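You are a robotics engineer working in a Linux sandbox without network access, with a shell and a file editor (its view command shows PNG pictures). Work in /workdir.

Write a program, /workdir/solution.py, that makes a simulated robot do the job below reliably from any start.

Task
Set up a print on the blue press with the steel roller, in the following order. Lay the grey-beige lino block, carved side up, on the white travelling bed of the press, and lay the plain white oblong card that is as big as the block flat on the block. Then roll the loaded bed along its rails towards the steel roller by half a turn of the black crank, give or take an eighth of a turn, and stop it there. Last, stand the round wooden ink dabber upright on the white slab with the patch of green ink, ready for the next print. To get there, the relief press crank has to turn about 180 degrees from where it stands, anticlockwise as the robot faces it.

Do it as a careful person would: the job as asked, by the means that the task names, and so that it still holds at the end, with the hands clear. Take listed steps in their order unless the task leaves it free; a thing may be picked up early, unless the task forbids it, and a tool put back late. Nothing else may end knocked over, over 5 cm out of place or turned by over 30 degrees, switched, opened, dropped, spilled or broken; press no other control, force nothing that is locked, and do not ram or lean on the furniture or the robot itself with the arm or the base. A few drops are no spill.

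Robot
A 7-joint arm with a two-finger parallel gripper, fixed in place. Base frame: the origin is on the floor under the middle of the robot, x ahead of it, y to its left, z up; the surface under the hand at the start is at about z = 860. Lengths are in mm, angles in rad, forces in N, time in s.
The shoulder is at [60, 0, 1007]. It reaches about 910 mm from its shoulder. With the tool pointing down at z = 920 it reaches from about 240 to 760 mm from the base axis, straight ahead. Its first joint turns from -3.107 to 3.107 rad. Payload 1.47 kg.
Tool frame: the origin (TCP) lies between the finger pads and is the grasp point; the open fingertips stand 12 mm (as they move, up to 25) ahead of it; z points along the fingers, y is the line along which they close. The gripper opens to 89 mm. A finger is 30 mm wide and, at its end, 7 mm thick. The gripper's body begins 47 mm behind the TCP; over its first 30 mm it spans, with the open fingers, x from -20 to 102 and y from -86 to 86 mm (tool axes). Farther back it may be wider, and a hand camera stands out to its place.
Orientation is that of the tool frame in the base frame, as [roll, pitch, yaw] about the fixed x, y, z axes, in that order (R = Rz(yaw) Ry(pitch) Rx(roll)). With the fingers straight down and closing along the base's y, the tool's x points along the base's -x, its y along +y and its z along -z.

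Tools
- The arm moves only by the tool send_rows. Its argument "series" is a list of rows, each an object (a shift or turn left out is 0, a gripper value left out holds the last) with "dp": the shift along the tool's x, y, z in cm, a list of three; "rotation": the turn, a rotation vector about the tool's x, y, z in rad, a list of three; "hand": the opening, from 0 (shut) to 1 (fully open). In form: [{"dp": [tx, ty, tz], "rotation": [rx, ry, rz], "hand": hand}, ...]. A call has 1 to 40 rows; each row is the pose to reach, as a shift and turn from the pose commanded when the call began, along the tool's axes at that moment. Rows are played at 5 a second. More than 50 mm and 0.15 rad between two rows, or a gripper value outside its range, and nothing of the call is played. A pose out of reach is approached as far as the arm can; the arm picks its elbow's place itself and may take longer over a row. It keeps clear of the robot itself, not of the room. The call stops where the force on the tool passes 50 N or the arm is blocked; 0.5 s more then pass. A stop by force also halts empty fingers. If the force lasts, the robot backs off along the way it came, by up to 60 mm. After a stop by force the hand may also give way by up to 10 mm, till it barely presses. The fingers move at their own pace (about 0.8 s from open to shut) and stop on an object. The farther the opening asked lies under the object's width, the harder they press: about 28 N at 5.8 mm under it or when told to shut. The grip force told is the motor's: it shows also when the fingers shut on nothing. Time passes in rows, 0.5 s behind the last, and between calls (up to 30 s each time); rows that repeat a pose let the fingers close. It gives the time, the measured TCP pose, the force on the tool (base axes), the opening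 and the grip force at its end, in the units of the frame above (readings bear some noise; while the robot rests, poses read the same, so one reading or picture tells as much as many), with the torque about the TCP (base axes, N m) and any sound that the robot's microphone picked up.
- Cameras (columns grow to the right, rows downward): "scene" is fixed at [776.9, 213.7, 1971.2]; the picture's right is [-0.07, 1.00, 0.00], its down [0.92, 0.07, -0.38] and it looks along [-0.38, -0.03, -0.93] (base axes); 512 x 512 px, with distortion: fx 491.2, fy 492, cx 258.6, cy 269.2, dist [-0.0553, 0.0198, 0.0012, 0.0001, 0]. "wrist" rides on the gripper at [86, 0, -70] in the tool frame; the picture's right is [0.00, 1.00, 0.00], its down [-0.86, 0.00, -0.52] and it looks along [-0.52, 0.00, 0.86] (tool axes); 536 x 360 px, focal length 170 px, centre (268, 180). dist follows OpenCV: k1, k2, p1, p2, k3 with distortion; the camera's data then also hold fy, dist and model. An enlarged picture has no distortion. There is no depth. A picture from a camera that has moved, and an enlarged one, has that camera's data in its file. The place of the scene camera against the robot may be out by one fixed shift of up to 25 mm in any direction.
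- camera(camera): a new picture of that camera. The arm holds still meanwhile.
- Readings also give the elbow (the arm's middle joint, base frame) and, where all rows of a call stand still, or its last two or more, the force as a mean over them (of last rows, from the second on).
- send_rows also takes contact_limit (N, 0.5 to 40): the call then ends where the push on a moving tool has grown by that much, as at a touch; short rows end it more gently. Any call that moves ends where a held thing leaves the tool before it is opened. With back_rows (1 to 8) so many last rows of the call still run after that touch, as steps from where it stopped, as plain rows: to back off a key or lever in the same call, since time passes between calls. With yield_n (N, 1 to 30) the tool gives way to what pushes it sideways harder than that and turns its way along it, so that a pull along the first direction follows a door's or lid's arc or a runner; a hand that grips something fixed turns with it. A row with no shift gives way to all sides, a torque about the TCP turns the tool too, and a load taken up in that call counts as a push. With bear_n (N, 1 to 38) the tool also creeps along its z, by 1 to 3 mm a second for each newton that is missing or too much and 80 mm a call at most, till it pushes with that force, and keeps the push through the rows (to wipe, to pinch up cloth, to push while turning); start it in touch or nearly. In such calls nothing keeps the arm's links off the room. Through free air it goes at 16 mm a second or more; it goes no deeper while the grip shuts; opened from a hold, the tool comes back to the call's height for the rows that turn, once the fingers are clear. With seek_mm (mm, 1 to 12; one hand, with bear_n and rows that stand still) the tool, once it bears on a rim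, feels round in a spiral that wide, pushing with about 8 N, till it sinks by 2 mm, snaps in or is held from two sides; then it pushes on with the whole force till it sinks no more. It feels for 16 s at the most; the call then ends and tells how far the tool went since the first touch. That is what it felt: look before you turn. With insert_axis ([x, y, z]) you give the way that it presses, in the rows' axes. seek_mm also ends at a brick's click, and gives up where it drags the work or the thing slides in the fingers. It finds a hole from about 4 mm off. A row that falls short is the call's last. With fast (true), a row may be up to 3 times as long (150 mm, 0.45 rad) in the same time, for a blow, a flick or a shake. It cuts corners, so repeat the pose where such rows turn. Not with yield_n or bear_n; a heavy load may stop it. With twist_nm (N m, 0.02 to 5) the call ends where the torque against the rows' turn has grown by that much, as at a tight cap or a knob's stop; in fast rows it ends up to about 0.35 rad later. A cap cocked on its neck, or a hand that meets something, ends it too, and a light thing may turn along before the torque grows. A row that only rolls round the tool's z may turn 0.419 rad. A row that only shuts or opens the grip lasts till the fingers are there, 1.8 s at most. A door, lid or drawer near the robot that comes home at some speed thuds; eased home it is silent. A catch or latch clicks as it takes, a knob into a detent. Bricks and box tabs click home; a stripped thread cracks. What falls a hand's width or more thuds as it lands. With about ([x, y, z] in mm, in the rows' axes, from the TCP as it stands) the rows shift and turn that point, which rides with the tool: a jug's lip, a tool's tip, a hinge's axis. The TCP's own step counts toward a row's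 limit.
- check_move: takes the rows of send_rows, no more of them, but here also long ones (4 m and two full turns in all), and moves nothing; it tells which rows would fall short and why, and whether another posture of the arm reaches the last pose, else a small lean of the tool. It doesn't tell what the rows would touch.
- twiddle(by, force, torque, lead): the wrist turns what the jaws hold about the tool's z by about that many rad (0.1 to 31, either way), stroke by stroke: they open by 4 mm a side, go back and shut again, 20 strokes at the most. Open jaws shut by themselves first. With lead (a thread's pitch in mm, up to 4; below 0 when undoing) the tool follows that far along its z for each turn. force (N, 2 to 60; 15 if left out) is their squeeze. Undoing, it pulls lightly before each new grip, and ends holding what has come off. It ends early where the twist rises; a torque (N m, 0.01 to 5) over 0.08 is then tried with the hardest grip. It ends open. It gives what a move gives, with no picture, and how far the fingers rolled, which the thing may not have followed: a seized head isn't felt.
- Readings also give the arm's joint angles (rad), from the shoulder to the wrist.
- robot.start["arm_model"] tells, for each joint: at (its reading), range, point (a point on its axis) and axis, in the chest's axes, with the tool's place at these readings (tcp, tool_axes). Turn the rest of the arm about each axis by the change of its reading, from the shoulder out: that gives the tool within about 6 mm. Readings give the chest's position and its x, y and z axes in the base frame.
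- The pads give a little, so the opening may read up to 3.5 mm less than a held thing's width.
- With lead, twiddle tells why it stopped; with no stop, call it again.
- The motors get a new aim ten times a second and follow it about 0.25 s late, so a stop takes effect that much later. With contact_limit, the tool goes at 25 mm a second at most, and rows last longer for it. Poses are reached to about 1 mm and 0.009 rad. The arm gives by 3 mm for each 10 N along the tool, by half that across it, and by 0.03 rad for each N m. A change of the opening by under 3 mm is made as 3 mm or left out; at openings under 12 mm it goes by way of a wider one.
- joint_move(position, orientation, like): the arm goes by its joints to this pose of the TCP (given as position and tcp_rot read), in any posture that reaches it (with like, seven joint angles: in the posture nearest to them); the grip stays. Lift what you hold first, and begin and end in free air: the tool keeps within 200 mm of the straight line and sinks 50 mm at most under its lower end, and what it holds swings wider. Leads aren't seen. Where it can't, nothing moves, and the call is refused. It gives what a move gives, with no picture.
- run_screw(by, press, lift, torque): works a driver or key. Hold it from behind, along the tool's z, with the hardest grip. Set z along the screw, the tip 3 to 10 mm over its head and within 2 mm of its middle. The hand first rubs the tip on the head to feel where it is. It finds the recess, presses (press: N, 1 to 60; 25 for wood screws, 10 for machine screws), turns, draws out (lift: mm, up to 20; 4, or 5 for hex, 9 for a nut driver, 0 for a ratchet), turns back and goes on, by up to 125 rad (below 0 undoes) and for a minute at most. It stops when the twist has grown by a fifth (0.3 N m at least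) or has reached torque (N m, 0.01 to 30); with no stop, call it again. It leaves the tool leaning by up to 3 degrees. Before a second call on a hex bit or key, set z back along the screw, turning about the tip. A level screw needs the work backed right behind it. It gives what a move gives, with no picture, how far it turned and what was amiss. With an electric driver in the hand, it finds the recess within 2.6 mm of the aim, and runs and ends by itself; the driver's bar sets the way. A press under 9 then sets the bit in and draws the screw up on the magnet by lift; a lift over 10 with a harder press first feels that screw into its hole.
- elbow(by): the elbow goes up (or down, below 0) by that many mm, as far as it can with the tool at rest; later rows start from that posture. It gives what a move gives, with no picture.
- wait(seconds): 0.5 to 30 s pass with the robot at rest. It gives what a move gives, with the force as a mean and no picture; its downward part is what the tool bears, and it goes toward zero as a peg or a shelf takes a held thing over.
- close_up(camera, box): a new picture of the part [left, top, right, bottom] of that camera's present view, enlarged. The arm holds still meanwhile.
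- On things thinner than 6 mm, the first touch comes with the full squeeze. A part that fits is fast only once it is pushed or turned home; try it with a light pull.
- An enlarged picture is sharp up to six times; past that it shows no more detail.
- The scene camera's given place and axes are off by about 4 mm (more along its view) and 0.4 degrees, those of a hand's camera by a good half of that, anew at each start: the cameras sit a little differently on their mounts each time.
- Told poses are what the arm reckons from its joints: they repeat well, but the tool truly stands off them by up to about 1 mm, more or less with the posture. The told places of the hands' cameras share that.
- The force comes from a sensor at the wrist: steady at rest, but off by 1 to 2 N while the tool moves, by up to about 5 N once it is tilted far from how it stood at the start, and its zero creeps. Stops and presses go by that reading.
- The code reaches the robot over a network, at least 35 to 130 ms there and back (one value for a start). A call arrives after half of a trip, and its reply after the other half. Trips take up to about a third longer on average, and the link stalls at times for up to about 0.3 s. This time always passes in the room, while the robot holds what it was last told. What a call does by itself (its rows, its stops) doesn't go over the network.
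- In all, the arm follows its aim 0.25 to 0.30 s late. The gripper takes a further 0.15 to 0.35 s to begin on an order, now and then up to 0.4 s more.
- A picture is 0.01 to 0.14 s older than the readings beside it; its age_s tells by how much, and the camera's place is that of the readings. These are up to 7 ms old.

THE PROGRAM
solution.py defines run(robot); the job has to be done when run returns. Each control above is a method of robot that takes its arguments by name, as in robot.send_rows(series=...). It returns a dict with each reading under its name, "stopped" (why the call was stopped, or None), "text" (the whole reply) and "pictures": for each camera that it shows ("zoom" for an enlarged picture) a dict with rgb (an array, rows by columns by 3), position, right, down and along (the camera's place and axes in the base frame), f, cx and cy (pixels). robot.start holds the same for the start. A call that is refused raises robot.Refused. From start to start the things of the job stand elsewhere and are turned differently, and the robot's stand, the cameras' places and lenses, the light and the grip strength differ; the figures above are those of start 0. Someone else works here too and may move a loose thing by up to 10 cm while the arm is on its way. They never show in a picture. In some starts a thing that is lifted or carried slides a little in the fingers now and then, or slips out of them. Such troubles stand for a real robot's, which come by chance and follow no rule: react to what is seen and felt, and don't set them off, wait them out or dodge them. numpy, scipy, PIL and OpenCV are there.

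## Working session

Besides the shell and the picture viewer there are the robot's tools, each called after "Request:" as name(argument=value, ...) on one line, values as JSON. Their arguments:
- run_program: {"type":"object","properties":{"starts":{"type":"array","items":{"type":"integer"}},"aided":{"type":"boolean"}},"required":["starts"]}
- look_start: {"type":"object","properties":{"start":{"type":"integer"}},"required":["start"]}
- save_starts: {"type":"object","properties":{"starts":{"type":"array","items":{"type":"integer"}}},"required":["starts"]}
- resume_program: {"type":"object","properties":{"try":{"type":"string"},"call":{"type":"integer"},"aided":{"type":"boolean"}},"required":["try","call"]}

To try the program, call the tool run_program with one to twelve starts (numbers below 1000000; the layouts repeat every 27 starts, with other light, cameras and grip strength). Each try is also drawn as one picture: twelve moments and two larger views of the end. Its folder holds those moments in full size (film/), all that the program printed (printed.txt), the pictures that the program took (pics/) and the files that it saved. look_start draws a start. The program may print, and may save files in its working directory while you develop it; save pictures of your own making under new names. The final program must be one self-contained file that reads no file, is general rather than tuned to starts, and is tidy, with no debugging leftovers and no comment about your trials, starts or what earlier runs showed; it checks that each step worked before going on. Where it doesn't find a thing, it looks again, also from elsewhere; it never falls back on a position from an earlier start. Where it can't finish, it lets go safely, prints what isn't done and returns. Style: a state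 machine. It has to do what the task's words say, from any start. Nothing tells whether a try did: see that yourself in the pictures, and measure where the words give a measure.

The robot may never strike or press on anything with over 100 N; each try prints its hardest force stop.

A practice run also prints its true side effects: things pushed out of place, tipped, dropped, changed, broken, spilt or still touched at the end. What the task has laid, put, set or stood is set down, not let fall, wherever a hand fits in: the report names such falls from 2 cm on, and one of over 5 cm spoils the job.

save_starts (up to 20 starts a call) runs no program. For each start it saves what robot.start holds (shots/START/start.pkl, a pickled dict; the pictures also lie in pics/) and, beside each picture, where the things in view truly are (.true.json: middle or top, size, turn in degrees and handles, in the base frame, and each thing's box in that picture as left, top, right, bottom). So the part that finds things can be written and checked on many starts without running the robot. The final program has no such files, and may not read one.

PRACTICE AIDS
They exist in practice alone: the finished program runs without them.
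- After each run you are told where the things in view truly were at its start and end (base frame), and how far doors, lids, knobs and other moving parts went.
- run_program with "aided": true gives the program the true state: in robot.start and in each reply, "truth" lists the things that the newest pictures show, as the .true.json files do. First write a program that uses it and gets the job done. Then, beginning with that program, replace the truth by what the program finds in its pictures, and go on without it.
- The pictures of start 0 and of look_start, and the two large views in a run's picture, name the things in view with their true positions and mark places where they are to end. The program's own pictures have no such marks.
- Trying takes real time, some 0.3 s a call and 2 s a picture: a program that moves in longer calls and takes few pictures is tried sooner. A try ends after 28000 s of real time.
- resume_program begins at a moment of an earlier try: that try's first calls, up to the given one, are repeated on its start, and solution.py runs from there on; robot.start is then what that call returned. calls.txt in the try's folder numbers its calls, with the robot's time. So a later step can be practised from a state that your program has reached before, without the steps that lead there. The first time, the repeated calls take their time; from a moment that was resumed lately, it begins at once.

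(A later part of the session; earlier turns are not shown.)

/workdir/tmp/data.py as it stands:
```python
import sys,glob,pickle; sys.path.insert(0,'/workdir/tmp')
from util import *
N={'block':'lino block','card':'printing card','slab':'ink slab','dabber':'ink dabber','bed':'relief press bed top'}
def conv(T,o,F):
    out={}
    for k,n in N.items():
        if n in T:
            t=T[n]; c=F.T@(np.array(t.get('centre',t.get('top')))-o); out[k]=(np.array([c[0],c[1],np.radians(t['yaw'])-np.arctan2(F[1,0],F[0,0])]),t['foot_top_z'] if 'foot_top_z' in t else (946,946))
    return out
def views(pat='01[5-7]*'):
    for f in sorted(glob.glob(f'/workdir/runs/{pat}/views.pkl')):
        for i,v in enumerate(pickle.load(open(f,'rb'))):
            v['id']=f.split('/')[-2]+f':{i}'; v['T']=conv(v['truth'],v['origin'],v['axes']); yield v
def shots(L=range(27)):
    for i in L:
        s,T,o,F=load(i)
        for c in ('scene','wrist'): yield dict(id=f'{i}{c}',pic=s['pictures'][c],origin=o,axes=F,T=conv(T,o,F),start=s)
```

```bash
cd /workdir; cat src/c_slide.py src/f_look.py src/z_aided.py
```

```text
# ---------------------------------------------------------------- sliding and pinching the flat things
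# A sheet (the block or the card) has the pose (x, y, yaw of its long side). A push is (side, bend, length):
# both fingers bear on one edge and drive the sheet along yaw + side * 90 degrees, on an arc of that curvature.

PUSH_BEND = (1 / 150, 1 / 100)           # the tightest arcs for a push on a short and on a long edge
PUSH_LEVER = (3000.0, 2600.0)            # on an arc the fingers bear off the middle by this times the bend
RUN_UP = 9.0                             # the fingers come down this far behind the edge
INSET = 15.0                             # the sheet's middle stays this far within the bench's edge
PINCH_DIP, LAY_DIP = rad(40), rad(42)
PINCH_DEPTH, PINCH_CREEP = 33.0, 5.0     # the sheet ends this much less deep in the fingers as they shut
FEEL_SHORT = 28.0                        # the support is felt for this much short, in case the sheet has slid


def slid(pose, side, bend, length):
    """Where a push takes the sheet."""
    turn = bend * length
    chord = length * np.sinc(turn / (2 * np.pi))
    course = pose[..., 2] + side * QUARTER + turn / 2
    return np.stack([pose[..., 0] + chord * np.cos(course), pose[..., 1] + chord * np.sin(course),
                     pose[..., 2] + turn], -1)


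def length_to(pose, side, bend, y):
    """How long a push must be to bring the sheet's middle forward to y; NaN where it never does."""
    course = pose[..., 2] + side * QUARTER
    with np.errstate(invalid="ignore"):
        arrival = -np.arccos(np.cos(course) - bend * (y - pose[..., 1]))
        return (wrap(arrival - course) * np.sign(bend)) / np.abs(bend)


class Stance:
    """A way to hold the hand for a push along x: its orientation, its opening, and how little it is liked."""

    def __init__(self, R, gap, cost):
        self.R, self.gap, self.cost = R, gap, cost
        self.offset = {name: pushing_offset(R, gap, heading(0.0), thickness)
                       for name, thickness in THICKNESS.items()}
        self.toes = np.array([(x, side * (gap / 2 + out), tip_length(gap) - back)
                              for x in (-16, 16) for side in (-1, 1) for out, back in ((6, 0), (13, 10))])

    def poses(self, name, track, side, bend):
        """The tool's poses [..., step] as it pushes a sheet along `track` with its fingertips on the bench."""
        side, bend = np.asarray(side)[..., None], np.asarray(bend)[..., None]
        contact = np.stack(np.broadcast_arrays(-SHEET_HALF[side % 2], -np.take(PUSH_LEVER, side % 2) * bend, 0), -1)
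        frames = yawed(track[..., 2] + side * QUARTER)
        p = track * (1, 1, 0) + BENCH_Z * UP + (frames @ (contact + self.offset[name])[..., None])[..., 0]
        return p, frames @ self.R


# The hand stands upright or leans over the sheet, with the fingers side by side or, for narrow places, shut.
STANCES = sorted([Stance(R, 36.0, 0.5 * lean) for lean in rad([0, 20, 35, 48])
                  for R in (upright(0.0, -lean), upright(np.pi, lean))]
                 + [Stance(flatwise(0.0, QUARTER, side), 0.0, 0.8) for side in (1, -1)],
                 key=lambda stance: stance.cost)


def push_track(pose, side, bend, length, count):
    """Poses [..., count + 1] along pushes, the first of them a run-up behind the sheet."""
    side, bend, length = (np.asarray(value)[..., None] for value in (side, bend, length))
    along = np.concatenate([np.full(length.shape, -RUN_UP), length * np.linspace(0, 1, count)], -1)
    return slid(pose[..., None, :], side, np.where(along < 0, 0, bend), along)


class Pinch:
    """A hold on a sheet's near long edge, and the poses that hinge it up or down about its far edge."""

    def __init__(self, name, camera_side, offset, depth):
        self.thickness, self.camera_side, self.offset, self.depth = THICKNESS[name], camera_side, offset, depth

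    @staticmethod
    def at_edge(pose, edge, camera_side):
        """For sheets over the bench's edge: the hand's course, its offset to the left, and the depth it gets."""
        skew = wrap(pose[..., 2], np.pi)
        least = 12.0 if camera_side < 0 else -25.0      # on the right, the camera must miss the press's side frame
        offset = np.clip(25 * skew / rad(15), least, 25.0)
        overhang = (SHEET_HALF[1] - (pose[..., 1] - edge) / np.cos(skew)
                    + offset * np.tan(skew) - 16 * np.abs(np.tan(skew)))
        return skew + QUARTER, offset, np.minimum((overhang - 3) / np.cos(PINCH_DIP), PINCH_DEPTH)

    @staticmethod
    def is_possible(pose, edge, camera_side, spare=0.0):
        """Whether enough of the sheet stands over the edge; `spare` (0 to 1) leaves room for a push's error."""
        course, _, depth = Pinch.at_edge(pose, edge, camera_side)
        return ((depth >= 27 + 4 * spare) & (pose[..., 1] - edge >= 2 + 11 * spare)
                & (np.abs(course - QUARTER) <= rad(43 - 7 * spare)))

    def hinged(self, middle, course, dip, slope, gap):
        """The lower finger bears the near edge of a sheet that rises by `slope` from where it lay at `middle`."""
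        ahead, left = heading(course), heading(course + QUARTER)
        edge = (middle + SHEET_HALF[1] * ahead + self.offset * left
                - 2 * SHEET_HALF[1] * (np.cos(slope) * ahead - np.sin(slope) * UP))
        along, across = np.cos(dip) * ahead - np.sin(dip) * UP, np.sin(dip) * ahead + np.cos(dip) * UP
        return Way(edge + (self.depth - tip_length(gap)) * along + gap / 2 * across,
                   flatwise(course, dip, self.camera_side), gap)

    def held(self, middle, course, dip):
        """The shut hand holds the sheet with its far edge where it would be if it lay at `middle`."""
        return self.hinged(middle, course, dip, dip, self.thickness)._replace(gap=0.0)

    def rim(self):
        """Points round the held sheet, in the tool's frame."""
        tcp, R, _ = self.held(np.zeros(3), QUARTER, 0.0)
        return (outline((0, 0, 0), SHEET_HALF, 0.0) - tcp) @ R

    def pick_up(self, middle, course):
        """The ways down in front of the bench, and those that get under the sheet and hinge it up."""
        wide = (self.thickness + 9 + self.depth * np.sin(PINCH_DIP)) / np.cos(PINCH_DIP)
        narrow, ahead = self.thickness + 14, heading(course)
        under = self.hinged(middle, course, PINCH_DIP, 0.0, wide)
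        before = shifted(under, -40 * ahead - 4 * UP)
        top = PINCH_DIP - 7 / (2 * SHEET_HALF[1])
        lift = [self.hinged(middle, course, PINCH_DIP, t * top, np.interp(t, (0.15, 1), (wide, narrow)))
                for t in np.linspace(0, 1, 7)]
        raised = shifted(self.held(middle, course, PINCH_DIP), 2 * ahead + 4 * UP)._replace(gap=narrow)
        return [shifted(before, 100 * UP), before], [shifted(under, -4 * UP), *lift, raised]

    def let_down(self, middle, course):
        """From where the far edge touches: the ways that open, lower the near edge and draw out."""
        gap, back = 36.0, -heading(course)
        first = LAY_DIP - (gap - self.thickness) / (4 * SHEET_HALF[1])
        last = np.arcsin((2 + 7 * np.cos(LAY_DIP) + self.depth * np.sin(LAY_DIP)) / (2 * SHEET_HALF[1]))
        ways = [self.hinged(middle, course, LAY_DIP, slope, gap) for slope in np.linspace(first, last, 4)]
        return ways + [shifted(ways[-1], out * back + up * UP) for out, up in ((32, 0), (40, 25), (55, 45))]


class Transfer:
    """The ways that take a sheet from `pose` at the bench's edge to `end`, where the hand's course is `end_course`.

    It is carried along the lane y = `lane`, with its far edge at the height z and tilted by `dip`."""

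    def __init__(self, name, pose, edge, end, end_course, camera_side, lane, z, dip):
        course, offset, depth = Pinch.at_edge(pose, edge, camera_side)
        middle, high = at_height(pose, BENCH_Z), BED_Z + 32
        self.pinch = pinch = Pinch(name, camera_side, offset, depth)
        self.down, self.lift = pinch.pick_up(middle, course)
        pinch.depth -= PINCH_CREEP
        self.carry = [pinch.held(middle + 22 * heading(course) + 18 * UP, course, PINCH_DIP),
                      pinch.held(np.array([pose[0], lane, z]), course, dip),
                      pinch.held(np.array([end[0], lane, z]), end_course, dip),
                      pinch.held(np.array([end[0], lane, high]), end_course, dip),
                      pinch.held(at_height(end, high) - FEEL_SHORT * heading(end_course), end_course, LAY_DIP)]
        self.path = self.down + self.lift + self.carry + pinch.let_down(end, end_course)

    def sheet_room(self, boxes):
        """How near the carried sheet comes to the boxes."""
        p, R, _ = subdivide([self.carry], 15.0, 0.1)
        return clearance(boxes, placed(self.pinch.rim(), p, R)).min()


class EdgeChart:
    """How awkward it is for the arm to take a sheet to the bed from each place and skew at the bench's edge."""

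    def __init__(self, arm, boxes, edge, end):
        xs, skews = np.arange(-300.0, 340.0, 30.0), rad([-36, -18, 0, 18, 36])
        paths = [Transfer("block", np.array([x, edge + INSET, skew]), edge, end, QUARTER, side,
                          -250.0, BENCH_Z + 22, rad(55)).path for side, x, skew in product((1, -1), xs, skews)]
        costs = np.full(len(paths), np.inf)
        for cost, index, _ in arm.rank(boxes, paths, np.zeros(len(paths)), most=None)[::-1]:
            costs[index] = cost
        costs = np.minimum(0.6 * np.where(np.isfinite(costs), costs - min(costs.min(), 100), np.inf), 8.0)
        self.tables = {side: RegularGridInterpolator((xs, skews), table, bounds_error=False, fill_value=np.inf)
                       for side, table in zip((1, -1), costs.reshape(2, len(xs), len(skews)))}
        self.failures = []           # poses from which the arm found no way after all

    def cost(self, pose, camera_side):
        place = np.column_stack([pose[:, 0], wrap(pose[:, 2], np.pi)])
        cost = self.tables[camera_side](place) + 0.5 * (place[:, 1] / rad(40)) ** 2
        for x, _, yaw in self.failures:
            cost += 12 * np.exp(-(((place - (x, wrap(yaw, np.pi))) / (35, rad(15))) ** 2).sum(1))
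        return cost


class SlidePlanner:
    """Finds up to three pushes that leave a sheet over the bench's edge where the hand can pinch it."""

    def __init__(self, name, fixed, loose, edge, chart):
        self.name, self.edge, self.chart = name, edge, chart
        self.fixed, self.loose, self.boxes = fixed, loose, fixed + loose + [bench(edge)]

    def pinch_cost(self, pose, mind_the_hand):
        """How awkward the pinch is at the poses [n, 3]; endless where there is none."""
        best = np.full(len(pose), np.inf)
        for camera_side in (1, -1):
            fit = Pinch.is_possible(pose, self.edge, camera_side, spare=1.0)
            cost = self.chart.cost(pose[fit], camera_side)
            if mind_the_hand:
                course, offset, _ = Pinch.at_edge(pose[fit], self.edge, camera_side)
                way = Pinch(self.name, camera_side, 0.0, PINCH_DEPTH).held(BENCH_Z * UP, 0.0, PINCH_DIP)
                p = pose[fit] * (1, 1, 0) + yawed(course) @ way.p + offset[:, None] * heading(course + QUARTER)
                cost += hand_cost(self.boxes, p[:, None], (yawed(course) @ way.R)[:, None], 20.0, 4.0)
            best[fit] = np.minimum(best[fit], cost)
        return best

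    def stance_cost(self, stance, track, side, bend):
        """The cost of the pushes in that stance; endless where the hand would meet something."""
        p, R = stance.poses(self.name, track, side, bend)
        toes = placed(stance.toes, p + UP, R)
        cost = (stance.cost + hand_cost(self.boxes, p, R, stance.gap, 3.0)
                + shortfall(clearance(self.fixed + self.loose, toes).min((-1, -2)), 10.0, 3.0))
        within = (toes[..., ::2, 1] - self.edge).reshape(toes.shape[:-2] + (2, 2)).max(-2)
        climbs = ((within[..., 0, :] < 3) & (within.max(-2) > -3)).any(-1)
        off_bench = (within[..., 0, :].max(-1) < 3) | (toes[..., 0].min((-1, -2)) < BENCH_LEFT + 5)
        return np.where(climbs | off_bench, np.inf, cost)

    def push_cost(self, pose, push):
        """The cost of the pushes [n, 3] from the poses; endless where the sheet or the hand would meet something."""
        side, bend, length = push[:, 0].astype(int), push[:, 1], push[:, 2]
        track = push_track(pose, side, bend, length, 7)
        rim, cost = outline(track[:, 1:], SHEET_HALF, BENCH_Z - 25), np.zeros(len(push))
        for boxes, weight, wanted, least in ((self.loose, 3, 14.0, -3.0), (self.fixed, 2, 6.0, -7.0)):
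            room = clearance(boxes, rim).min(2)
            on_the_way = room[:, 1:].min(1) - np.minimum(room[:, 0], 0)      # an overlap at the start may be left
            cost += weight * shortfall(np.minimum(on_the_way, room[:, -1]), wanted, least)
        inset = np.minimum(track[:, 1:, 1] - self.edge, track[:, 1:, 0] - BENCH_LEFT - 30)
        cost[inset.min(1) < np.minimum(inset[:, 0], INSET) - 2] = np.inf
        hand = np.full(len(push), np.inf)
        for stance in STANCES:
            open_ = np.isfinite(cost) & (hand > stance.cost + 0.4)
            hand[open_] = np.minimum(
                hand[open_], self.stance_cost(stance, track[open_][:, [0, 2, 4, 7]], side[open_], bend[open_]))
        return cost + hand

    def options(self, pose, lengths):
        """All pushes from the poses [n, 3], to the edge or by the given lengths: (from which pose, push, end)."""
        kinds = np.array([(side, PUSH_BEND[side % 2] * part) for side in range(4) for part in (-1, -0.5, 1e-4, 0.5, 1)])
        parent, kind = (grid.ravel() for grid in np.indices((len(pose), len(kinds))))
        side, bend = kinds[kind].T
        reach = length_to(pose[parent], side, bend, self.edge + INSET)
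        length = np.concatenate([reach] + [np.full(len(parent), value) for value in lengths])
        parent, side, bend = (np.tile(column, len(lengths) + 1) for column in (parent, side, bend))
        keep = (length > 1) & (length < 260) & (np.abs(bend * length) < rad(100))
        parent, push = parent[keep], np.column_stack([side, bend, length])[keep]
        return parent, push, slid(pose[parent], *push.T)

    def plan(self, start):
        """First pushes of the best plans, best first; failing those, pushes that bring the sheet into the open."""
        pose, spent, first, found = start[None], np.zeros(1), None, []
        for depth in range(3):
            parent, push, end = self.options(pose, np.arange(20, 230, 20) if depth < 2 else ())
            cost = spent[parent] + 1 + push[:, 2] / 250 + 0.4 * np.abs(push[:, 1] * push[:, 2])
            opening = push if first is None else first[parent]
            total = cost + self.pinch_cost(end, mind_the_hand=False)
            order = np.argsort(total)[:min(2500, np.isfinite(total).sum())]
            total = (cost[order] + self.push_cost(pose[parent[order]], push[order])
                     + self.pinch_cost(end[order], mind_the_hand=True))
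            found += [(total[k], tuple(opening[order[k]])) for k in np.flatnonzero(np.isfinite(total))]
            if depth == 2 or min(found, default=(np.inf,))[0] < depth + 2.9:
                break
            order = np.argsort(cost)
            order = order[(end[order, 1] > self.edge + 5) & (end[order, 1] < -160)]
            if depth:
                cell = np.round(end[order] / (15, 15, rad(10))).astype(int) % (1000, 1000, 18)
                order = order[np.sort(np.unique(cell, axis=0, return_index=True)[1])][:5000]
            cost = cost[order] + self.push_cost(pose[parent[order]], push[order])
            free = np.isfinite(cost)
            pose, spent, first = end[order[free]], cost[free], opening[order[free]]
            if not depth:
                gain = abs(start[1] - self.edge - 90) - np.abs(pose[:, 1] - self.edge - 90)
                found += [(100 + spent[k] - gain[k] / 30, tuple(first[k])) for k in np.flatnonzero(gain > 8)]
        return [(int(side), bend, length) for side, bend, length in dict.fromkeys(push for _, push in sorted(found))]


    # ---- looking

    def look(self, point, turn=0.0, distance=290.0):
        """A view of the point from above; `turn` picks the way that the camera faces."""
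        paths, costs = [], []
        for yaw, lean, extra in product(rad([0, -30, 30, -60, 60, -100, 100]), rad([13, 30, 48]), (0.0, 60.0)):
            R = upright(QUARTER + turn + yaw, lean)
            paths.append([Way(point - R @ ((distance + extra) * SIGHT + CAMERA), R, FULL_GAP)])
            costs.append(1.5 * abs(yaw) + 1.5 * lean + extra / 200)
        self.approach(paths, costs, "look")
        return self.view()

    def view(self):
        return View(self.robot.camera(camera="wrist")["pictures"]["wrist"], self.arm)

    def close_view(self, view, point, reach):
        """An enlarged picture of what lies within `reach` of the point in the view just taken."""
        pixels = view.pixels(point + reach * heading(np.arange(8) * np.pi / 4))
        corners = np.clip([pixels.min(0), pixels.max(0)], 0, view.image.shape[1::-1])
        reply = self.robot.close_up(camera="wrist", box=corners.round().astype(int).ravel().tolist())
        return View(reply["pictures"]["zoom"], self.arm)

    def wood(self, view):
        return view.surface((BENCH_LEFT + 10, 430, -350, -125), BENCH_Z)

    def sight(self, view, name):
        """The best sighting of the thing on the bench, or None."""
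        zone = (BENCH_LEFT + 12, 435, self.edge - 20, -40)
        sightings = LOOKS[name].sightings(view, zone, BENCH_Z, self.wood(view))
        if name != "slab" and "slab" in self.places:
            sightings = [one for one in sightings if apart(one.pose, self.places["slab"]) > 60]
        return likeliest(sightings)

    def notice(self, view):
        """Notes the things that the view shows on the bench and that belong there still; gives their names."""
        names = set()
        for name in LOOKS:
            sighting = self.levels.get(name, BENCH_Z) == BENCH_Z and self.sight(view, name)
            if sighting and apart(sighting.pose, view.eye) < 1.3 * (view.eye[2] - BENCH_Z):
                self.places[name], self.levels[name] = sighting.pose, BENCH_Z
                names.add(name)
        return names

    def locate_on_bench(self, name):
        """Looks at the thing from close by, and searches the bench if it has gone. Tells whether it was found."""
        aside = (30, -70, 0) if name == "dabber" else 0          # from right above, its handle hides its foot
        others = [(np.array([x, -260.0, BENCH_Z]), turn) for turn in (0.0, 0.9) for x in (30, -220, 260)]
        self.levels[name] = BENCH_Z
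        for _ in range(len(others) + 3):
            aimed = self.places.pop(name, None)
            if aimed is not None:
                view = self.look(at_height(aimed, BENCH_Z) + aside)
            elif others:
                view = self.look(*others.pop(0), distance=350.0)
            else:
                break
            if name in self.notice(view) and aimed is not None and apart(aimed, self.places[name]) < 70:
                self.measure_edge(view, self.places[name][0])
                return True
        return False

    def measure_edge(self, view, x):
        """Corrects the bench's edge near x, if the camera stood over the bench."""
        xs = max(x - 200, BENCH_LEFT + 15), x + 200
        edge = spot_bench_edge(view, self.wood(view), xs, (self.edge - 25, self.edge + 25))
        if edge is not None and view.eye[1] > edge and abs(edge - self.edge) < 6:
            self.edge = edge

    def locate_on_bed(self, name):
        """Looks for the block on the bed, or for the card on the block. Tells whether it is there."""
        middle = np.array([self.bed_x, 0.0, BED_Z])
        for turn in (0.0, 0.8):
            view = self.close_view(self.look(middle - (0, 25, 0), turn), middle, 135.0)
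            white = bed_colour(view, self.bed_x - 112)
            if name == "card":
                stack = spot_stack(view, self.places["block"], self.bed_x, white)
                if stack:
                    self.places["card"], self.places["block"] = stack
                    self.levels["card"] = BED_Z + THICKNESS["block"]
                    return True
            else:
                sighting = likeliest(BLOCK_ON_BED.sightings(view, around(middle, 105), BED_Z, white))
                if sighting:
                    self.places["block"], self.levels["block"] = sighting.pose, BED_Z
                    return True
        return False

    def locate_sheet(self, name):
        searches = [self.locate_on_bench, self.locate_on_bed]
        if self.levels.get(name, BENCH_Z) > BENCH_Z:
            searches.reverse()
        if not any(search(name) for search in searches):
            raise GiveUp(f"the {name} is nowhere to be seen")

    def has_moved(self, name):
        """A last glance from where the hand is: whether the thing seems to have left its place."""
        view, pose, level = self.view(), self.places[name], self.levels[name]
        if name == "dabber":
            found, _, support, seen = max(LOOKS[name].sightings(view, around(pose, 6), level, self.wood(view)),
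                                          key=lambda one: one.match)
        else:
            found, support, seen = LOOKS[name].fit(view, pose, level)
        doubted = self.doubts.get(name)
        if seen < 0.3 or (support > 0.5 and apart(found, pose) < 6) or (doubted is not None and apart(doubted, pose) < 4):
            return False
        self.doubts[name] = pose
        return True

    def locate_crank(self):
        """Notes where the bed and the crank that drives it stand."""
        for x, turn in ((-130, 0.0), (-170, 0.6), (-90, -0.6)):
            view = self.look(np.array([x, -120.0, BED_Z]), turn, 310.0)
            bed_x = spot_bed(view)
            if bed_x is not None:
                self.bed_x, self.crank = bed_x, spot_crank(view, self.wood(view), (bed_x - BED_X) / BED_TRAVEL)
                return
        raise GiveUp("the bed can't be made out")

    def locate_dabber(self):
        """Notes where the slab and the dabber stand."""
        if not self.locate_on_bench("slab"):
            raise GiveUp("the slab is nowhere to be seen")
        if self.visits[self.step, "move_dabber"]:
            slab, level = at_height(self.places["slab"], BENCH_Z + SLAB_THICKNESS), BENCH_Z + SLAB_THICKNESS
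            view = self.look(slab + (-50, -60, 0))
            sighting = likeliest(LOOKS["dabber"].sightings(view, around(slab, 65), level, self.wood(view)))
            if sighting:
                self.places["dabber"], self.levels["dabber"] = sighting.pose, level
                return
        if not self.locate_on_bench("dabber"):
            raise GiveUp("the dabber is not seen standing anywhere")


def run(robot):
    Job(robot).run()


np.set_printoptions(precision=1, suppress=True, linewidth=200)
NAMES={'block':'lino block','card':'printing card','slab':'ink slab','dabber':'ink dabber','bed':'relief press bed top'}
import pickle, time, sys, builtins
class Spy:
    def __init__(s,r): s.r=r; s.pics=[]; s.T={}; s.job=None
    def __getattr__(s,n):
        f=getattr(s.r,n)
        if n=='joint_move':
            def g(**k):
                try: return f(**k)
                except s.r.Refused as e: print('   refused',str(e)[:150]); raise
            return g
        if n not in('camera','close_up'): return f
        def g(**k):
            r=f(**k); T={t['name']:t for t in r.get('truth',[])}; s.T.update(T); a=s.job.arm
            fr=sys._getframe(1); calls=[]
            while fr and fr.f_code.co_name!='run': calls.append(fr.f_code.co_name); fr=fr.f_back
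            s.pics.append(dict(pic=list(r['pictures'].values())[0],truth=T,origin=a.origin,axes=a.axes,here=tuple(a.here),gap=a.reply['finger_gap'],step=s.job.step,calls=[c for c in calls if c!='g'],error=a.camera_error.copy(),places=dict(s.job.places),edge=s.job.edge))
            return r
        return g
def told(j,name):
    t=j.robot.T.get(NAMES[name]); p=j.places.get(name); a=j.arm
    s=f"{name} {'-' if p is None else np.r_[p[:2],np.degrees(wrap(p[2],np.pi))]} z{j.levels.get(name,0):.0f}"
    if t and p is not None:
        c=a.axes.T@(np.array(t['centre'])-a.origin); y=rad(t['yaw'])-np.arctan2(a.axes[1,0],a.axes[0,0])
        s+=f" err {np.r_[p[:2]-c[:2],np.degrees(wrap(p[2]-y,np.pi))*(name!='dabber')]} z{t['foot_top_z'][0]:.0f} t{t['tilt']}"
    return s
def frame_err(j):
    t=j.robot.T.get('relief press crank'); a=j.arm
    if not t: return ''
    v=a.axes.T@-np.array(t['axis']); return f"frame err {(a.axes.T@(np.array(t['pivot'])-a.origin))[:2]} {np.degrees(np.arctan2(-v[0],v[1])):.1f} true crank {t['now']}"
def trace(cls,name,fmt):
    f=getattr(cls,name)
    def g(self,*a,**k):
        r=f(self,*a,**k); s=fmt(self,a,k,r)
        if s: print(s)
        return r
    g.__name__=name; setattr(cls,name,g)
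trace(Arm,'try_move',lambda s,a,k,r: f"   move t={s.reply['time_s']:.0f} {s.here.p} err {s.here.p-a[0][-1].p} f {np.array(s.reply['ft_force'])} gap {s.reply['finger_gap']} {str(r)[:60]}" if r and 'changed' not in r or VERBOSE else '')
trace(Arm,'feel_down',lambda s,a,k,r: f"   feel {r} {s.here.p[2]-a[0]:.1f}")
trace(Arm,'swing',lambda s,a,k,r: f"   swing {r} q {s.posture} dq {s.posture-a[1]}" if not r or np.abs(s.posture-a[1]).max()>.35 else '')
trace(Arm,'grip',lambda s,a,k,r: f"   grip {a[0]:.0f} {s.reply['finger_gap']} {s.reply['finger_force']}")
trace(Arm,'approach',lambda s,a,k,r: f"   approach {r}/{len(a[1])} q {s.posture}" if len(a[1][0])>2 or r is None else '')
trace(Job,'locate_on_bench',lambda s,a,k,r: f"  bench {r} {told(s,a[0])} edge {s.edge:.1f}")
trace(Job,'locate_on_bed',lambda s,a,k,r: f"  bed {r} {told(s,a[0])} | {told(s,'block') if a[0]=='card' else ''}")
trace(Job,'has_moved',lambda s,a,k,r: f"  MOVED {told(s,a[0])}" if r else '')
trace(Job,'locate_dabber',lambda s,a,k,r: f"  {told(s,'dabber')}")
trace(Job,'locate_crank',lambda s,a,k,r: f"  crank {np.degrees(s.crank):.0f} bed {s.bed_x:.1f} {frame_err(s)}")
trace(Job,'measure_press',lambda s,a,k,r: f"  camera {s.arm.camera_error[:3]} shoulder {s.arm.model.shoulder}")
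trace(Job,'survey_bench',lambda s,a,k,r: f"  edge {s.edge:.1f} "+' | '.join(told(s,n) for n in LOOKS))
for n in 'find_sheet slide_sheet lay_sheet check_sheet square_sheet find_crank turn_crank find_dabber move_dabber recover'.split():
    trace(Job,n,lambda s,a,k,r: f"-> {r.__name__} (step {s.step}, t={s.arm.reply['time_s']:.0f})" if r.__name__!='find_sheet' else '')
VERBOSE=False
LOG=open('log.txt','w')
def print(*a):
    builtins.print(*a,file=LOG,flush=True)
    if not str(a[0]).startswith(('  ','->')): builtins.print(str(a[0])[:110])
def run(robot):
    spy=Spy(robot); j=spy.job=Job(spy)
    try: j.run()
    finally: builtins.print(dict((k[1][:6]+str(k[0]),v) for k,v in j.visits.items() if k[1] in MOST_VISITS and v>1)); pickle.dump(spy.pics,open('views.pkl','wb'))
```

```bash
cd /workdir; cat src/d_vision.py; cat tmp/rep.sh tmp/st.py
```

```text
# ---------------------------------------------------------------- seeing
# Colours are (lightness, warmth, pinkness) on a log scale, and are judged against the surface round a thing.

COLOUR_AXES = np.array([[1 / 3, 1, 1], [1 / 3, 0, -2], [1 / 3, -1, 1]], np.float32)

# Where a thing is seen; how well its colours and its outline show there, and how much of it is in sight (0 to 1).
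Sighting = namedtuple("Sighting", "pose match support seen")


class View:
    """A picture placed in the arm's working frame; what the hand hides in a wrist picture is left out."""

    def __init__(self, picture, arm, from_wrist=True):
        self.eye = arm.axes.T @ (picture["position"] - arm.origin)
        self.frame = arm.axes.T @ np.column_stack([picture[axis] for axis in ("right", "down", "along")])
        self.focal = np.array([picture["f"], picture.get("fy", picture["f"])])
        self.centre = np.array([picture["cx"], picture["cy"]])
        self.distortion = picture.get("dist", (0.0,) * 5)
        blur = max(0.4, picture["f"] / 600) if from_wrist else 0.6
        self.image = np.log(cv2.GaussianBlur(picture["rgb"].astype(np.float32), (0, 0), blur) + 8) @ COLOUR_AXES
        self.tool = arm.here.R
        if from_wrist:
            self.correct(arm.camera_error)
            self.hide_hand(arm.here._replace(gap=arm.reply["finger_gap"]))

    def correct(self, error):
        """Allows for a shift and a turn of the camera, given in the tool's frame."""
        self.eye = self.eye + self.tool @ error[:3]
        self.frame = Rotation.from_rotvec(self.tool @ error[3:]).as_matrix() @ self.frame

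    def hide_hand(self, hand):
        p, R, gap = hand
        tip, swing = tip_length(gap), knuckle_angle(gap) + rad(27)
        knuckle_y, knuckle_z = 23 + 55 * np.sin(swing), 55 * np.cos(swing) - 97
        heel = [(gap / 2 - 1, tip - 52), (gap / 2 + 16, tip - 42)]
        finger = [(gap / 2 - 1, tip + 1), (gap / 2 + 7, tip + 1), (gap / 2 + 13, tip - 10)]
        knuckle = [(knuckle_y + 4, knuckle_z + 4), (knuckle_y + 8, knuckle_z - 10), (knuckle_y - 35, knuckle_z - 15)]
        hulls = [[(x, side * y, z) for x in (-15, 15) for y, z in heel + part]
                 for part in (finger, knuckle) for side in (-1, 1)]
        hulls.append([(x, y, z) for x, z in ((26, -48), (40, -80)) for y in (-70, 70)])
        hidden = np.zeros(self.image.shape[:2], np.uint8)
        for hull in hulls:
            pixels = self.pixels(placed(np.array(hull), p, R))
            if np.isfinite(pixels).all():
                cv2.fillConvexPoly(hidden, cv2.convexHull(pixels.astype(np.int32)), 1)
        self.image[hidden > 0] = np.nan

    def pixels(self, points):
        x, y, depth = np.moveaxis((points - self.eye) @ self.frame, -1, 0)
        x, y = (np.clip(value / np.maximum(depth, 1.0), -9, 9) for value in (x, y))
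        k1, k2, p1, p2, k3 = self.distortion
        r2 = np.minimum(x * x + y * y, 1.0)
        radial = 1 + r2 * (k1 + r2 * (k2 + r2 * k3))
        bent = np.stack([x * radial + 2 * p1 * x * y + p2 * (r2 + 2 * x * x),
                         y * radial + 2 * p2 * x * y + p1 * (r2 + 2 * y * y)], -1)
        return np.where(depth[..., None] > 1, bent * self.focal + self.centre, np.nan)

    def colours(self, points):
        """The colours at which points [..., n, 3] are seen; NaN out of sight."""
        pixels = np.nan_to_num(self.pixels(points), nan=-9).astype(np.float32)
        found = cv2.remap(self.image, pixels.reshape(-1, *pixels.shape[-2:]), None, cv2.INTER_LINEAR,
                          borderValue=(np.nan,) * 3)
        return found.reshape(points.shape)

    def surface(self, zone, z):
        """The commonest colour in a zone (x from, x to, y from, y to) at that height; NaN out of sight."""
        colours = self.colours(grid(zone, 5.0, z)).reshape(-1, 3)
        colours = colours[np.isfinite(colours[:, 0])]
        return np.median(colours, 0) if len(colours) > 50 else np.full(3, np.nan)


def grid(zone, step, z):
    """Points [y, x] that cover a zone."""
    x, y = np.meshgrid(np.arange(zone[0], zone[1], step), np.arange(zone[2], zone[3], step))
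    return np.stack([x, y, np.full(x.shape, z)], -1)


def around(place, reach):
    return place[0] - reach, place[0] + reach, place[1] - reach, place[1] + reach


def all_of(*margins):
    """Evidence from -1 to 1 that all the margins are positive; 0 where nothing is seen."""
    return np.nan_to_num(np.tanh(np.min(margins, 0))).astype(np.float32)


def woodiness(colour):
    """Warmth, allowing for the way in which wood pales in bright light."""
    return colour[..., 1] + 0.35 * np.maximum(colour[..., 0], -0.4)


def like_lino(colour):
    light, warmth, pink = np.moveaxis(colour, -1, 0)
    return all_of((-0.1 - woodiness(colour)) / 0.04, (0.22 - light) / 0.08, (light + 0.9) / 0.2,
                  (warmth + 0.36) / 0.05, (0.05 - np.abs(pink + 0.01)) / 0.02 + 0.5)


def like_lino_on_white(colour):
    return all_of((colour[..., 1] - 0.1) / 0.04, (-0.2 - colour[..., 0]) / 0.1, (colour[..., 0] + 1.3) / 0.2)


def like_paper(colour):
    return all_of((-0.26 - colour[..., 1]) / 0.06, (colour[..., 0] - 0.02) / 0.1, (colour[..., 2] + 0.07) / 0.03)


def like_bench(colour):
    return all_of((woodiness(colour) + 0.13) / 0.04, (0.05 - colour[..., 2]) / 0.02, (colour[..., 0] + 1.2) / 0.2)


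def like_dark_wood(colour):
    light, warmth, pink = np.moveaxis(np.nan_to_num(colour), -1, 0)
    return np.clip([(-0.3 - light) / 0.6, (warmth + 0.2) / 0.15, 0.4 + pink / 0.17], 0, 1).prod(0)


def like_black(colour):
    return all_of((-0.55 - colour[..., 0]) / 0.3, (colour[..., 1] + 0.75) / 0.1)


def best_matches(layers, zone, step, reach, yaws, count):
    """The best poses in the zone, well apart, each with its score.

    A layer is (evidence on the zone's grid widened by `reach`, function that weighs points in the thing's frame)."""
    span = np.arange(-round(reach / step), round(reach / step) + 1) * step
    points = np.stack([*np.meshgrid(span, span), np.zeros((len(span),) * 2)], -1)
    scores = np.array([sum(cv2.matchTemplate(np.float32(evidence), np.float32(weigh(points @ yawed(yaw))), cv2.TM_CCORR)
                           for evidence, weigh in layers) for yaw in yaws])
    best, found = scores.max(0), []
    for _ in range(count):
        row, column = np.unravel_index(best.argmax(), best.shape)
        pose = np.array([zone[0] + column * step, zone[2] + row * step, yaws[scores[:, row, column].argmax()]])
        found.append((best[row, column], pose))
        cv2.circle(best, (int(column), int(row)), int(12 / step) + 4, -9, -1)
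    return found


def widened(zone, step, reach, z):
    reach = round(reach / step) * step
    return grid(np.add(zone, (-reach, reach + step, -reach, reach + step)), step, z)


def balanced(inside, outside):
    return inside / inside.sum() / 2 - outside / outside.sum() / 2


def edge_offsets(view, middles, normals, lengths, reach, scale):
    """For each piece of edge: how far out along its normal the colour within gives way, and how clearly.

    `scale` is what counts as a clear change in each of the colour's three parts."""
    out = np.arange(-reach - 3, reach + 3.1, 0.5)
    along = np.cross(UP, normals)[:, None] * np.outer(lengths, np.linspace(-0.4, 0.4, 9))[..., None]
    points = (middles[:, None] + along)[:, :, None] + normals[:, None, None] * out[:, None]
    colours = view.colours(points.reshape(len(middles), -1, 3)).reshape(points.shape).mean(1)
    seen = np.isfinite(colours).all((1, 2))
    offsets, strengths = np.zeros(len(middles)), np.full(len(middles), np.nan)
    if seen.any():
        ratio = np.exp((colours[seen] - np.median(colours[seen, :3], (0, 1))) @ np.linalg.inv(COLOUR_AXES))
        unlike = np.linalg.norm((ratio - 1) @ COLOUR_AXES / scale, axis=-1)
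        rise = 4 * gaussian_filter1d(unlike, 2.0, order=1, mode="nearest")
        best = (rise[:, 6:-6] / (1 + unlike[:, :-12])).argmax(1) + 6
        near = np.abs(np.arange(len(out)) - best[:, None]) <= 4
        steep = near * np.maximum(rise - 0.6 * (rise * near).max(1, keepdims=True), 1e-6)
        pieces = np.arange(len(best))
        offsets[seen] = steep @ out / steep.sum(1)
        strengths[seen] = np.maximum(unlike[pieces, best + 3], unlike[pieces, best + 6]) - unlike[pieces, best - 6]
    return offsets, strengths


def pieces_of(corners, count):
    """Cuts level edges, from corner to corner with the thing on the left, into (middle, outward normal, length)."""
    pieces = []
    for a, b in zip(np.array(corners[:-1], float), np.array(corners[1:], float)):
        length = np.linalg.norm(b - a)
        pieces += [(a + t * (b - a), np.cross(b - a, UP) / length, 0.9 * length / count)
                   for t in 0.04 + 0.92 * (np.arange(count) + 0.5) / count]
    return pieces


def measure_pieces(view, pieces, scale, pose, reach):
    """Of the pieces in sight, for a thing at `pose`: places, normals, offsets, strengths, and how the offsets
    grow with the thing's x, y, yaw (by 1/50 rad) and with the blur that swells it."""
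    middles, normals, lengths = (np.array(column) for column in zip(*pieces))
    middles, normals = middles @ yawed(pose[2]).T, normals @ yawed(pose[2]).T
    rows = np.column_stack([normals[:, :2], np.cross(middles, normals)[:, 2] / 50, np.ones(len(pieces))])
    middles = middles + at_height(pose, 0)
    offsets, strengths = edge_offsets(view, middles, normals, lengths, reach, scale)
    return [column[np.isfinite(strengths)] for column in (middles, normals, offsets, strengths, rows)]


def best_change(rows, offsets, strengths, reach, stiffness):
    """The change of the unknowns that explains the offsets, bar stray ones, and which pieces bear it out."""
    change = np.zeros(len(stiffness))
    for tolerance in reach / np.array([1, 1.5, 2, 2]):
        weights = np.clip(strengths - 0.4, 0, 1.5) / (1 + ((offsets - rows @ change) / tolerance) ** 2) ** 2
        change = np.linalg.solve(rows.T * weights @ rows + np.diag(stiffness), rows.T * weights @ offsets)
    return change, (strengths > 0.9) & (np.abs(offsets - rows @ change) < 2.2)


class Oblong:
    """A flat thing, known by its four edges and by its colour, which a round patch in the middle doesn't share."""

    def __init__(self, half, height, evidence, scale, patch=0.0):
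        self.half, self.height, self.evidence, self.scale, self.patch = half, height, evidence, scale, patch

    def weigh(self, points):
        out, radius = (np.abs(points[..., :2]) - self.half).max(-1), np.linalg.norm(points, axis=-1)
        return balanced((out < 0) & (radius >= self.patch * 1.1), (out > 1) & (out < 11) | (radius < self.patch * 0.8))

    def fit(self, view, pose, level, reaches=(8.0, 4.0, 3.0)):
        """Moves the outline from `pose` on to the picture's edges: the new pose, its support, and how much is seen."""
        pieces = pieces_of(outline((0, 0, 0), self.half, level + self.height)[[0, 1, 2, 3, 0]], 4)
        for reach in reaches:
            _, _, offsets, strengths, rows = measure_pieces(view, pieces, self.scale, pose, reach)
            change, shown = best_change(rows, offsets, strengths, reach, (0.03, 0.03, 0.03, 3))
            pose = pose + change[:3] / (1, 1, 50)
        return pose, shown.sum() / max(len(shown), 1), len(shown) / len(pieces)

    def sightings(self, view, zone, level, surface):
        """The likeliest places in the zone, for a thing that rests at `level` on a surface of that colour."""
        step, reach = 3.0, np.hypot(*self.half) + 12
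        evidence = self.evidence(view.colours(widened(zone, step, reach, level + self.height)) - surface)
        for match, pose in best_matches([(evidence, self.weigh)], zone, step, reach, rad(np.arange(-90, 90, 5)), 4):
            pose, support, seen = self.fit(view, pose, level)
            yield Sighting(pose, match, support, seen)


class Dabber:
    """It is known by its dark round foot, part of which the handle hides."""

    FOOT_Z, REACH = 9.0, 36.0
    HANDLE = ((26, 11), (40, 9), (55, 11), (70, 13), (80, 14), (92, 9))         # height, radius

    def handle_mask(self, points, eye):
        """Which points of the foot's plane the handle hides; they and the eye are given from the foot's middle."""
        hidden = np.zeros(points.shape[:-1], bool)
        for height, radius in self.HANDLE:
            spread = eye[2] / (eye[2] - height + self.FOOT_Z)
            hidden |= np.linalg.norm(points[..., :2] - eye[:2] * (1 - spread), axis=-1) < radius * spread + 1
        return hidden

    def weigh(self, points, eye=None):
        out = np.linalg.norm(points, axis=-1) - DABBER_RADIUS
        shown = True if eye is None else ~self.handle_mask(points, eye)
        return balanced((out < -0.5) & (out > -12) & shown, (out > 0.5) & (out < 8) & shown)

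    def sightings(self, view, zone, level, surface):
        def best(zone, step, weigh, count):
            evidence = like_dark_wood(view.colours(widened(zone, step, self.REACH, level + self.FOOT_Z)) - surface)
            return best_matches([(evidence, weigh)], zone, step, self.REACH, [0.0], count)

        rim = DABBER_RADIUS * heading(np.arange(17) * np.pi / 8)
        for _, rough in best(zone, 3.0, self.weigh, 4):
            eye = view.eye - at_height(rough, level + self.FOOT_Z)
            match, pose = best(around(rough, 16), 1.0, lambda points: self.weigh(points, eye), 1)[0]
            middle = at_height(pose, level + self.FOOT_Z)
            normals = rim[~self.handle_mask(1.15 * rim, view.eye - middle)] / DABBER_RADIUS
            inner, outer = (view.colours(middle + normals[None] * (DABBER_RADIUS + out))[0] for out in (-3, 3))
            step = (like_dark_wood(inner - surface) - like_dark_wood(outer - surface) > 0.3) | ((outer - inner)[:, 0] > 0.25)
            seen = np.isfinite(inner + outer)[:, 0]
            yield Sighting(pose, 2.5 * match, step[seen].sum() / max(seen.sum(), 1), seen.sum() / max(len(seen), 6))


LOOKS = {"slab": Oblong(SLAB_HALF, SLAB_THICKNESS, like_paper, (0.12, 0.08, 0.07), patch=45.0),
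         "block": Oblong(SHEET_HALF - 1.5, THICKNESS["block"], like_lino, (0.25, 0.08, 0.07)),
         "card": Oblong(SHEET_HALF, THICKNESS["card"], like_paper, (0.12, 0.08, 0.07)),
         "dabber": Dabber()}
BLOCK_ON_BED = Oblong(SHEET_HALF - 1.5, THICKNESS["block"], like_lino_on_white, (0.15, 0.08, 0.1))
CARD_ON_BLOCK = Oblong(SHEET_HALF, THICKNESS["card"], None, (0.05, 0.08, 0.1))


def likeliest(sightings):
    """The best of the sightings that are good enough, or None."""
    good = [one for one in sightings if one.match > 0.35 and one.support > 0.6 and one.seen > 0.6
            and one.match + one.support > 1.2]
    return max(good, key=lambda one: one.match + one.support * np.sqrt(one.seen), default=None)


def spot_stack(view, near, bed_x, white):
    """The poses of the card and of the block under it, near a pose on the bed; None if no card shows there."""
    def card_rim(points):
        out = (np.abs(points[..., :2]) - SHEET_HALF).max(-1)
        return balanced((out < 0) & (out > -6), (out > 0) & (out < 4))

    step, reach, level = 1.5, 85.0, BED_Z + THICKNESS["block"]
    zone, yaws = around(near, 48), near[2] + rad(np.arange(-30, 31, 2))
    colours = view.colours(widened(zone, step, reach, level)) - white
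    paper = np.nan_to_num(np.clip(colours[..., 0] / 0.25, -1, 0.3) - np.clip(colours[..., 1] / 0.15, 0, 1))
    card, support, _ = CARD_ON_BLOCK.fit(view, best_matches([(paper, card_rim)], zone, step, reach, yaws, 1)[0][1],
                                         level, (4.0, 3.0))
    points = widened(zone, step, reach, level)
    out = (np.abs((points - at_height(card, level)) @ yawed(card[2]))[..., :2] - SHEET_HALF).max(-1)
    lino = like_lino_on_white(colours)
    if support < 0.55 or (lino[out < -3] > 0).mean() > 0.15:
        return None

    def block_top(points):
        return (np.abs(points[..., :2]) <= SHEET_HALF).all(-1)

    on_bed = (np.abs(points[..., :2] - (bed_x, 0)) < BED_HALF - 4).all(-1)
    bare = np.where(out > 0, np.where(on_bed, lino, -0.2), 0.01)
    return card, best_matches([(bare, block_top)], zone, step, reach, card[2] + rad(np.arange(-30, 31)), 1)[0][1]


def carving_depth(view, pose, level):
    """How strongly the lightness varies over the middle of the block."""
    points = placed(grid((-42, 42, -26, 26), 1.0, THICKNESS["block"]), at_height(pose, level), yawed(pose[2]))
    light = view.colours(points)[..., 0]
    return np.nanstd(cv2.GaussianBlur(light, (0, 0), 1.5) - cv2.GaussianBlur(light, (0, 0), 8))


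def spot_press(views, zone, step, yaws):
    """The press's rough pose in the zone, by its blue foot and its white bed, and how well it matches (to 1)."""
    def within(points, *parts):
        x, y = points[..., 0], points[..., 1]
        return np.any([(x > x0) & (x < x1) & (y > y0) & (y < y1) for x0, x1, y0, y1 in parts], 0)

    def foot(points):
        return balanced(within(points, (-288, 293, -116, -98), (70, 293, -116, 60)),
                        within(points, (-288, 335, -160, -120), (300, 335, -120, 60)))

    def bed(points):
        return balanced(within(points, (-280, -55, -88, 88)),
                        within(points, (-310, 290, -120, -96), (-310, -288, -96, 88), (70, 290, -96, 88)))

    reach, blue, white = 375.0, 0.0, 0.0
    for view in views:
        low, high = (view.colours(widened(zone, step, reach, z)) for z in (BENCH_Z + 12, BED_Z))
        usual = np.nanmedian(view.image[..., 0])
        blue += all_of((-0.2 - low[..., 1]) / 0.15, (usual - 0.2 - low[..., 0]) / 0.2) / len(views)
        white += all_of((0.24 - np.abs(high[..., 1])) / 0.06, (high[..., 0] - usual + 0.1) / 0.15) / len(views)
    match, pose = best_matches([(blue / 2, foot), (white / 2, bed)], zone, step, reach, yaws, 1)[0]
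    return pose, match


def fit_press(views, pose):
    """The press's exact pose and the error of the hand's camera, by the edges of the foot and of the bed in
    several views; and their support. The views are corrected on the way."""
    foot = [piece for corners, count in (([(-285, -114.5), (-60, -114.5)], 6), ([(60, -114.5), (285, -114.5)], 6),
                                         ([(290, -60), (290, 60)], 4))
            for piece in pieces_of([(x, y, BENCH_Z + 12.5) for x, y in corners], count)]
    bed = pieces_of(outline((BED_X, 0, 0), BED_HALF, BED_Z)[[0, 1, 2, 3, 0]], 6)
    error, units = np.zeros(6), np.array([1, 1, 1, 400, 400, 400])
    stiffness = np.array([0.01, 0.01, 0.01, 2, 1, 1, 0.5, 3, 3, 3])
    for reach in (16.0, 8.0, 4.0, 3.0):
        found = []
        for view, (pieces, scale) in product(views, ((foot, (0.5, 0.5, 2.0)), (bed, (0.15, 0.2, 0.2)))):
            places, normals, offsets, strengths, rows = measure_pieces(view, pieces, scale, pose, reach)
            rays = places - view.eye
            slopes = (rays * normals).sum(1) / rays[:, 2]        # above 0 the side under the edge shows
            by_shift = np.outer(slopes, UP) - normals
            by_error = np.hstack([by_shift @ view.tool, np.cross(rays, by_shift) @ view.tool])
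            found.append([part[slopes < 0.1] for part in
                          (np.hstack([rows, by_error / units]), offsets + by_error @ error, strengths)])
        change, shown = best_change(*map(np.concatenate, zip(*found)), reach, stiffness)
        for view in views:
            view.correct(change[4:] / units - error)
        pose, error = pose + change[:3] / (1, 1, 50), change[4:] / units
    return pose, error, shown.sum() / max(len(shown), 40)


def straight_edge(view, corners, count, scale):
    """How far outward of the corners' line an edge is seen; None where it doesn't show."""
    middles, normals, lengths = (np.array(column) for column in zip(*pieces_of(corners, count)))
    offsets, strengths = edge_offsets(view, middles, normals, lengths, 7.0, scale)
    offsets = offsets[strengths > 0.9]
    agreeing = np.abs(offsets - offsets[:, None]) < 1.5
    if len(offsets) == 0 or agreeing.sum(1).max() < max(3, count / 4):
        return None
    return offsets[agreeing[agreeing.sum(1).argmax()]].mean()


def steepest_rise(profile, width):
    """Where the profile rises most, comparing `width` values on either side."""
    return np.convolve(profile, np.repeat([1, -1], width), "valid").argmax() + width


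def spot_bench_edge(view, wood, xs, ys):
    """The y of the bench's front edge in that stretch, or None."""
    points = grid((*xs, *ys), 2.0, BENCH_Z)
    y = points[steepest_rise(like_bench(view.colours(points) - wood).mean(1), 6), 0, 1] - 1
    offset = straight_edge(view, [(x, y, BENCH_Z) for x in xs], int((xs[1] - xs[0]) / 25), (0.25, 0.08, 0.06))
    return None if offset is None else y - offset


def bed_colour(view, x):
    """The colour of the bed's long margins, between x and the roller."""
    colours = view.colours(np.concatenate([grid((x, -55, y, y + 18), 3.0, BED_Z) for y in (-84, 66)])).reshape(-1, 3)
    return np.nanmedian(colours[np.argsort(-colours[:, 0])[:len(colours) // 2]], 0)


def spot_bed(view):
    """The x of the bed's middle, by its left end, or None."""
    points = grid((-340, -70, -70, 10), 2.0, BED_Z)
    colours = view.colours(points) - bed_colour(view, -150)
    white = all_of((colours[..., 0] + 0.35) / 0.1, (0.15 - np.abs(colours[..., 1])) / 0.05)
    x = points[0, steepest_rise(white.mean(0), 12), 0] - 1
    offset = straight_edge(view, [(x, y, BED_Z) for y in (10, -75)], 6, (0.15, 0.2, 0.2))
    return None if offset is None else x - offset + BED_HALF[0]


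def spot_crank(view, wood, near):
    """The crank's angle: the given one, or one near it where its black handle shows clearly."""
    angles = near + rad(np.arange(-12.0, 13.0))
    y, out = (part.ravel() for part in np.meshgrid(np.arange(HANDLE_Y[0] - 14, -132, 3), np.arange(-22.0, 23, 2)))
    axis = handle_point(angles[:, None], y)
    across = np.cross(axis - view.eye, (0, 1, 0))
    points = axis + out[:, None] * across / np.linalg.norm(across, axis=-1, keepdims=True)
    beyond = np.maximum(np.abs(out) - HANDLE_RADIUS, HANDLE_Y[0] - y)
    scores = gaussian_filter1d(like_black(view.colours(points) - wood) @ balanced(beyond < -1, beyond > 2), 2)
    return angles[scores.argmax()] if scores.max() > 0.55 else near


#!/bin/bash
# rep.sh run-prefix : short digest of the logs
for d in /workdir/runs/$1*; do echo "== $(basename $d)"; grep -E "camera|crank -?[0-9]|bed (True|False)|False|MOVED|move t=|refused|^[A-Za-z]|dabber \[.*z868|approach None" $d/log.txt | grep -v "^  edge" | cut -c1-170; done
import sys,glob,re,pickle,numpy as np
sys.path.insert(0,'/workdir/tmp')
from data import conv
for d in sorted(glob.glob(f'/workdir/runs/{sys.argv[1]}*')):
    L=open(d+'/log.txt').read().split('\n'); out=[]
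    for i,l in enumerate(L):
        if l.startswith('   grip 0 '):
            f=[x for x in L[i+1:i+3] if 'feel' in x]; out.append(l.split()[2]+':'+(f[0].split()[2] if f else '-'))
    V=pickle.load(open(d+'/views.pkl','rb')); first=None
    for v in V:
        if v['calls'][0]=='close_view' and v['step']==1:
            T=conv(v['truth'],v['origin'],v['axes'])
            if 'card' in T and 'block' in T:
                e=T['card'][0]-T['block'][0]; e[2]=(np.degrees(e[2])+90)%180-90; out.append(str(e.round(1)))
    print(d[-4:],' '.join(out))
```

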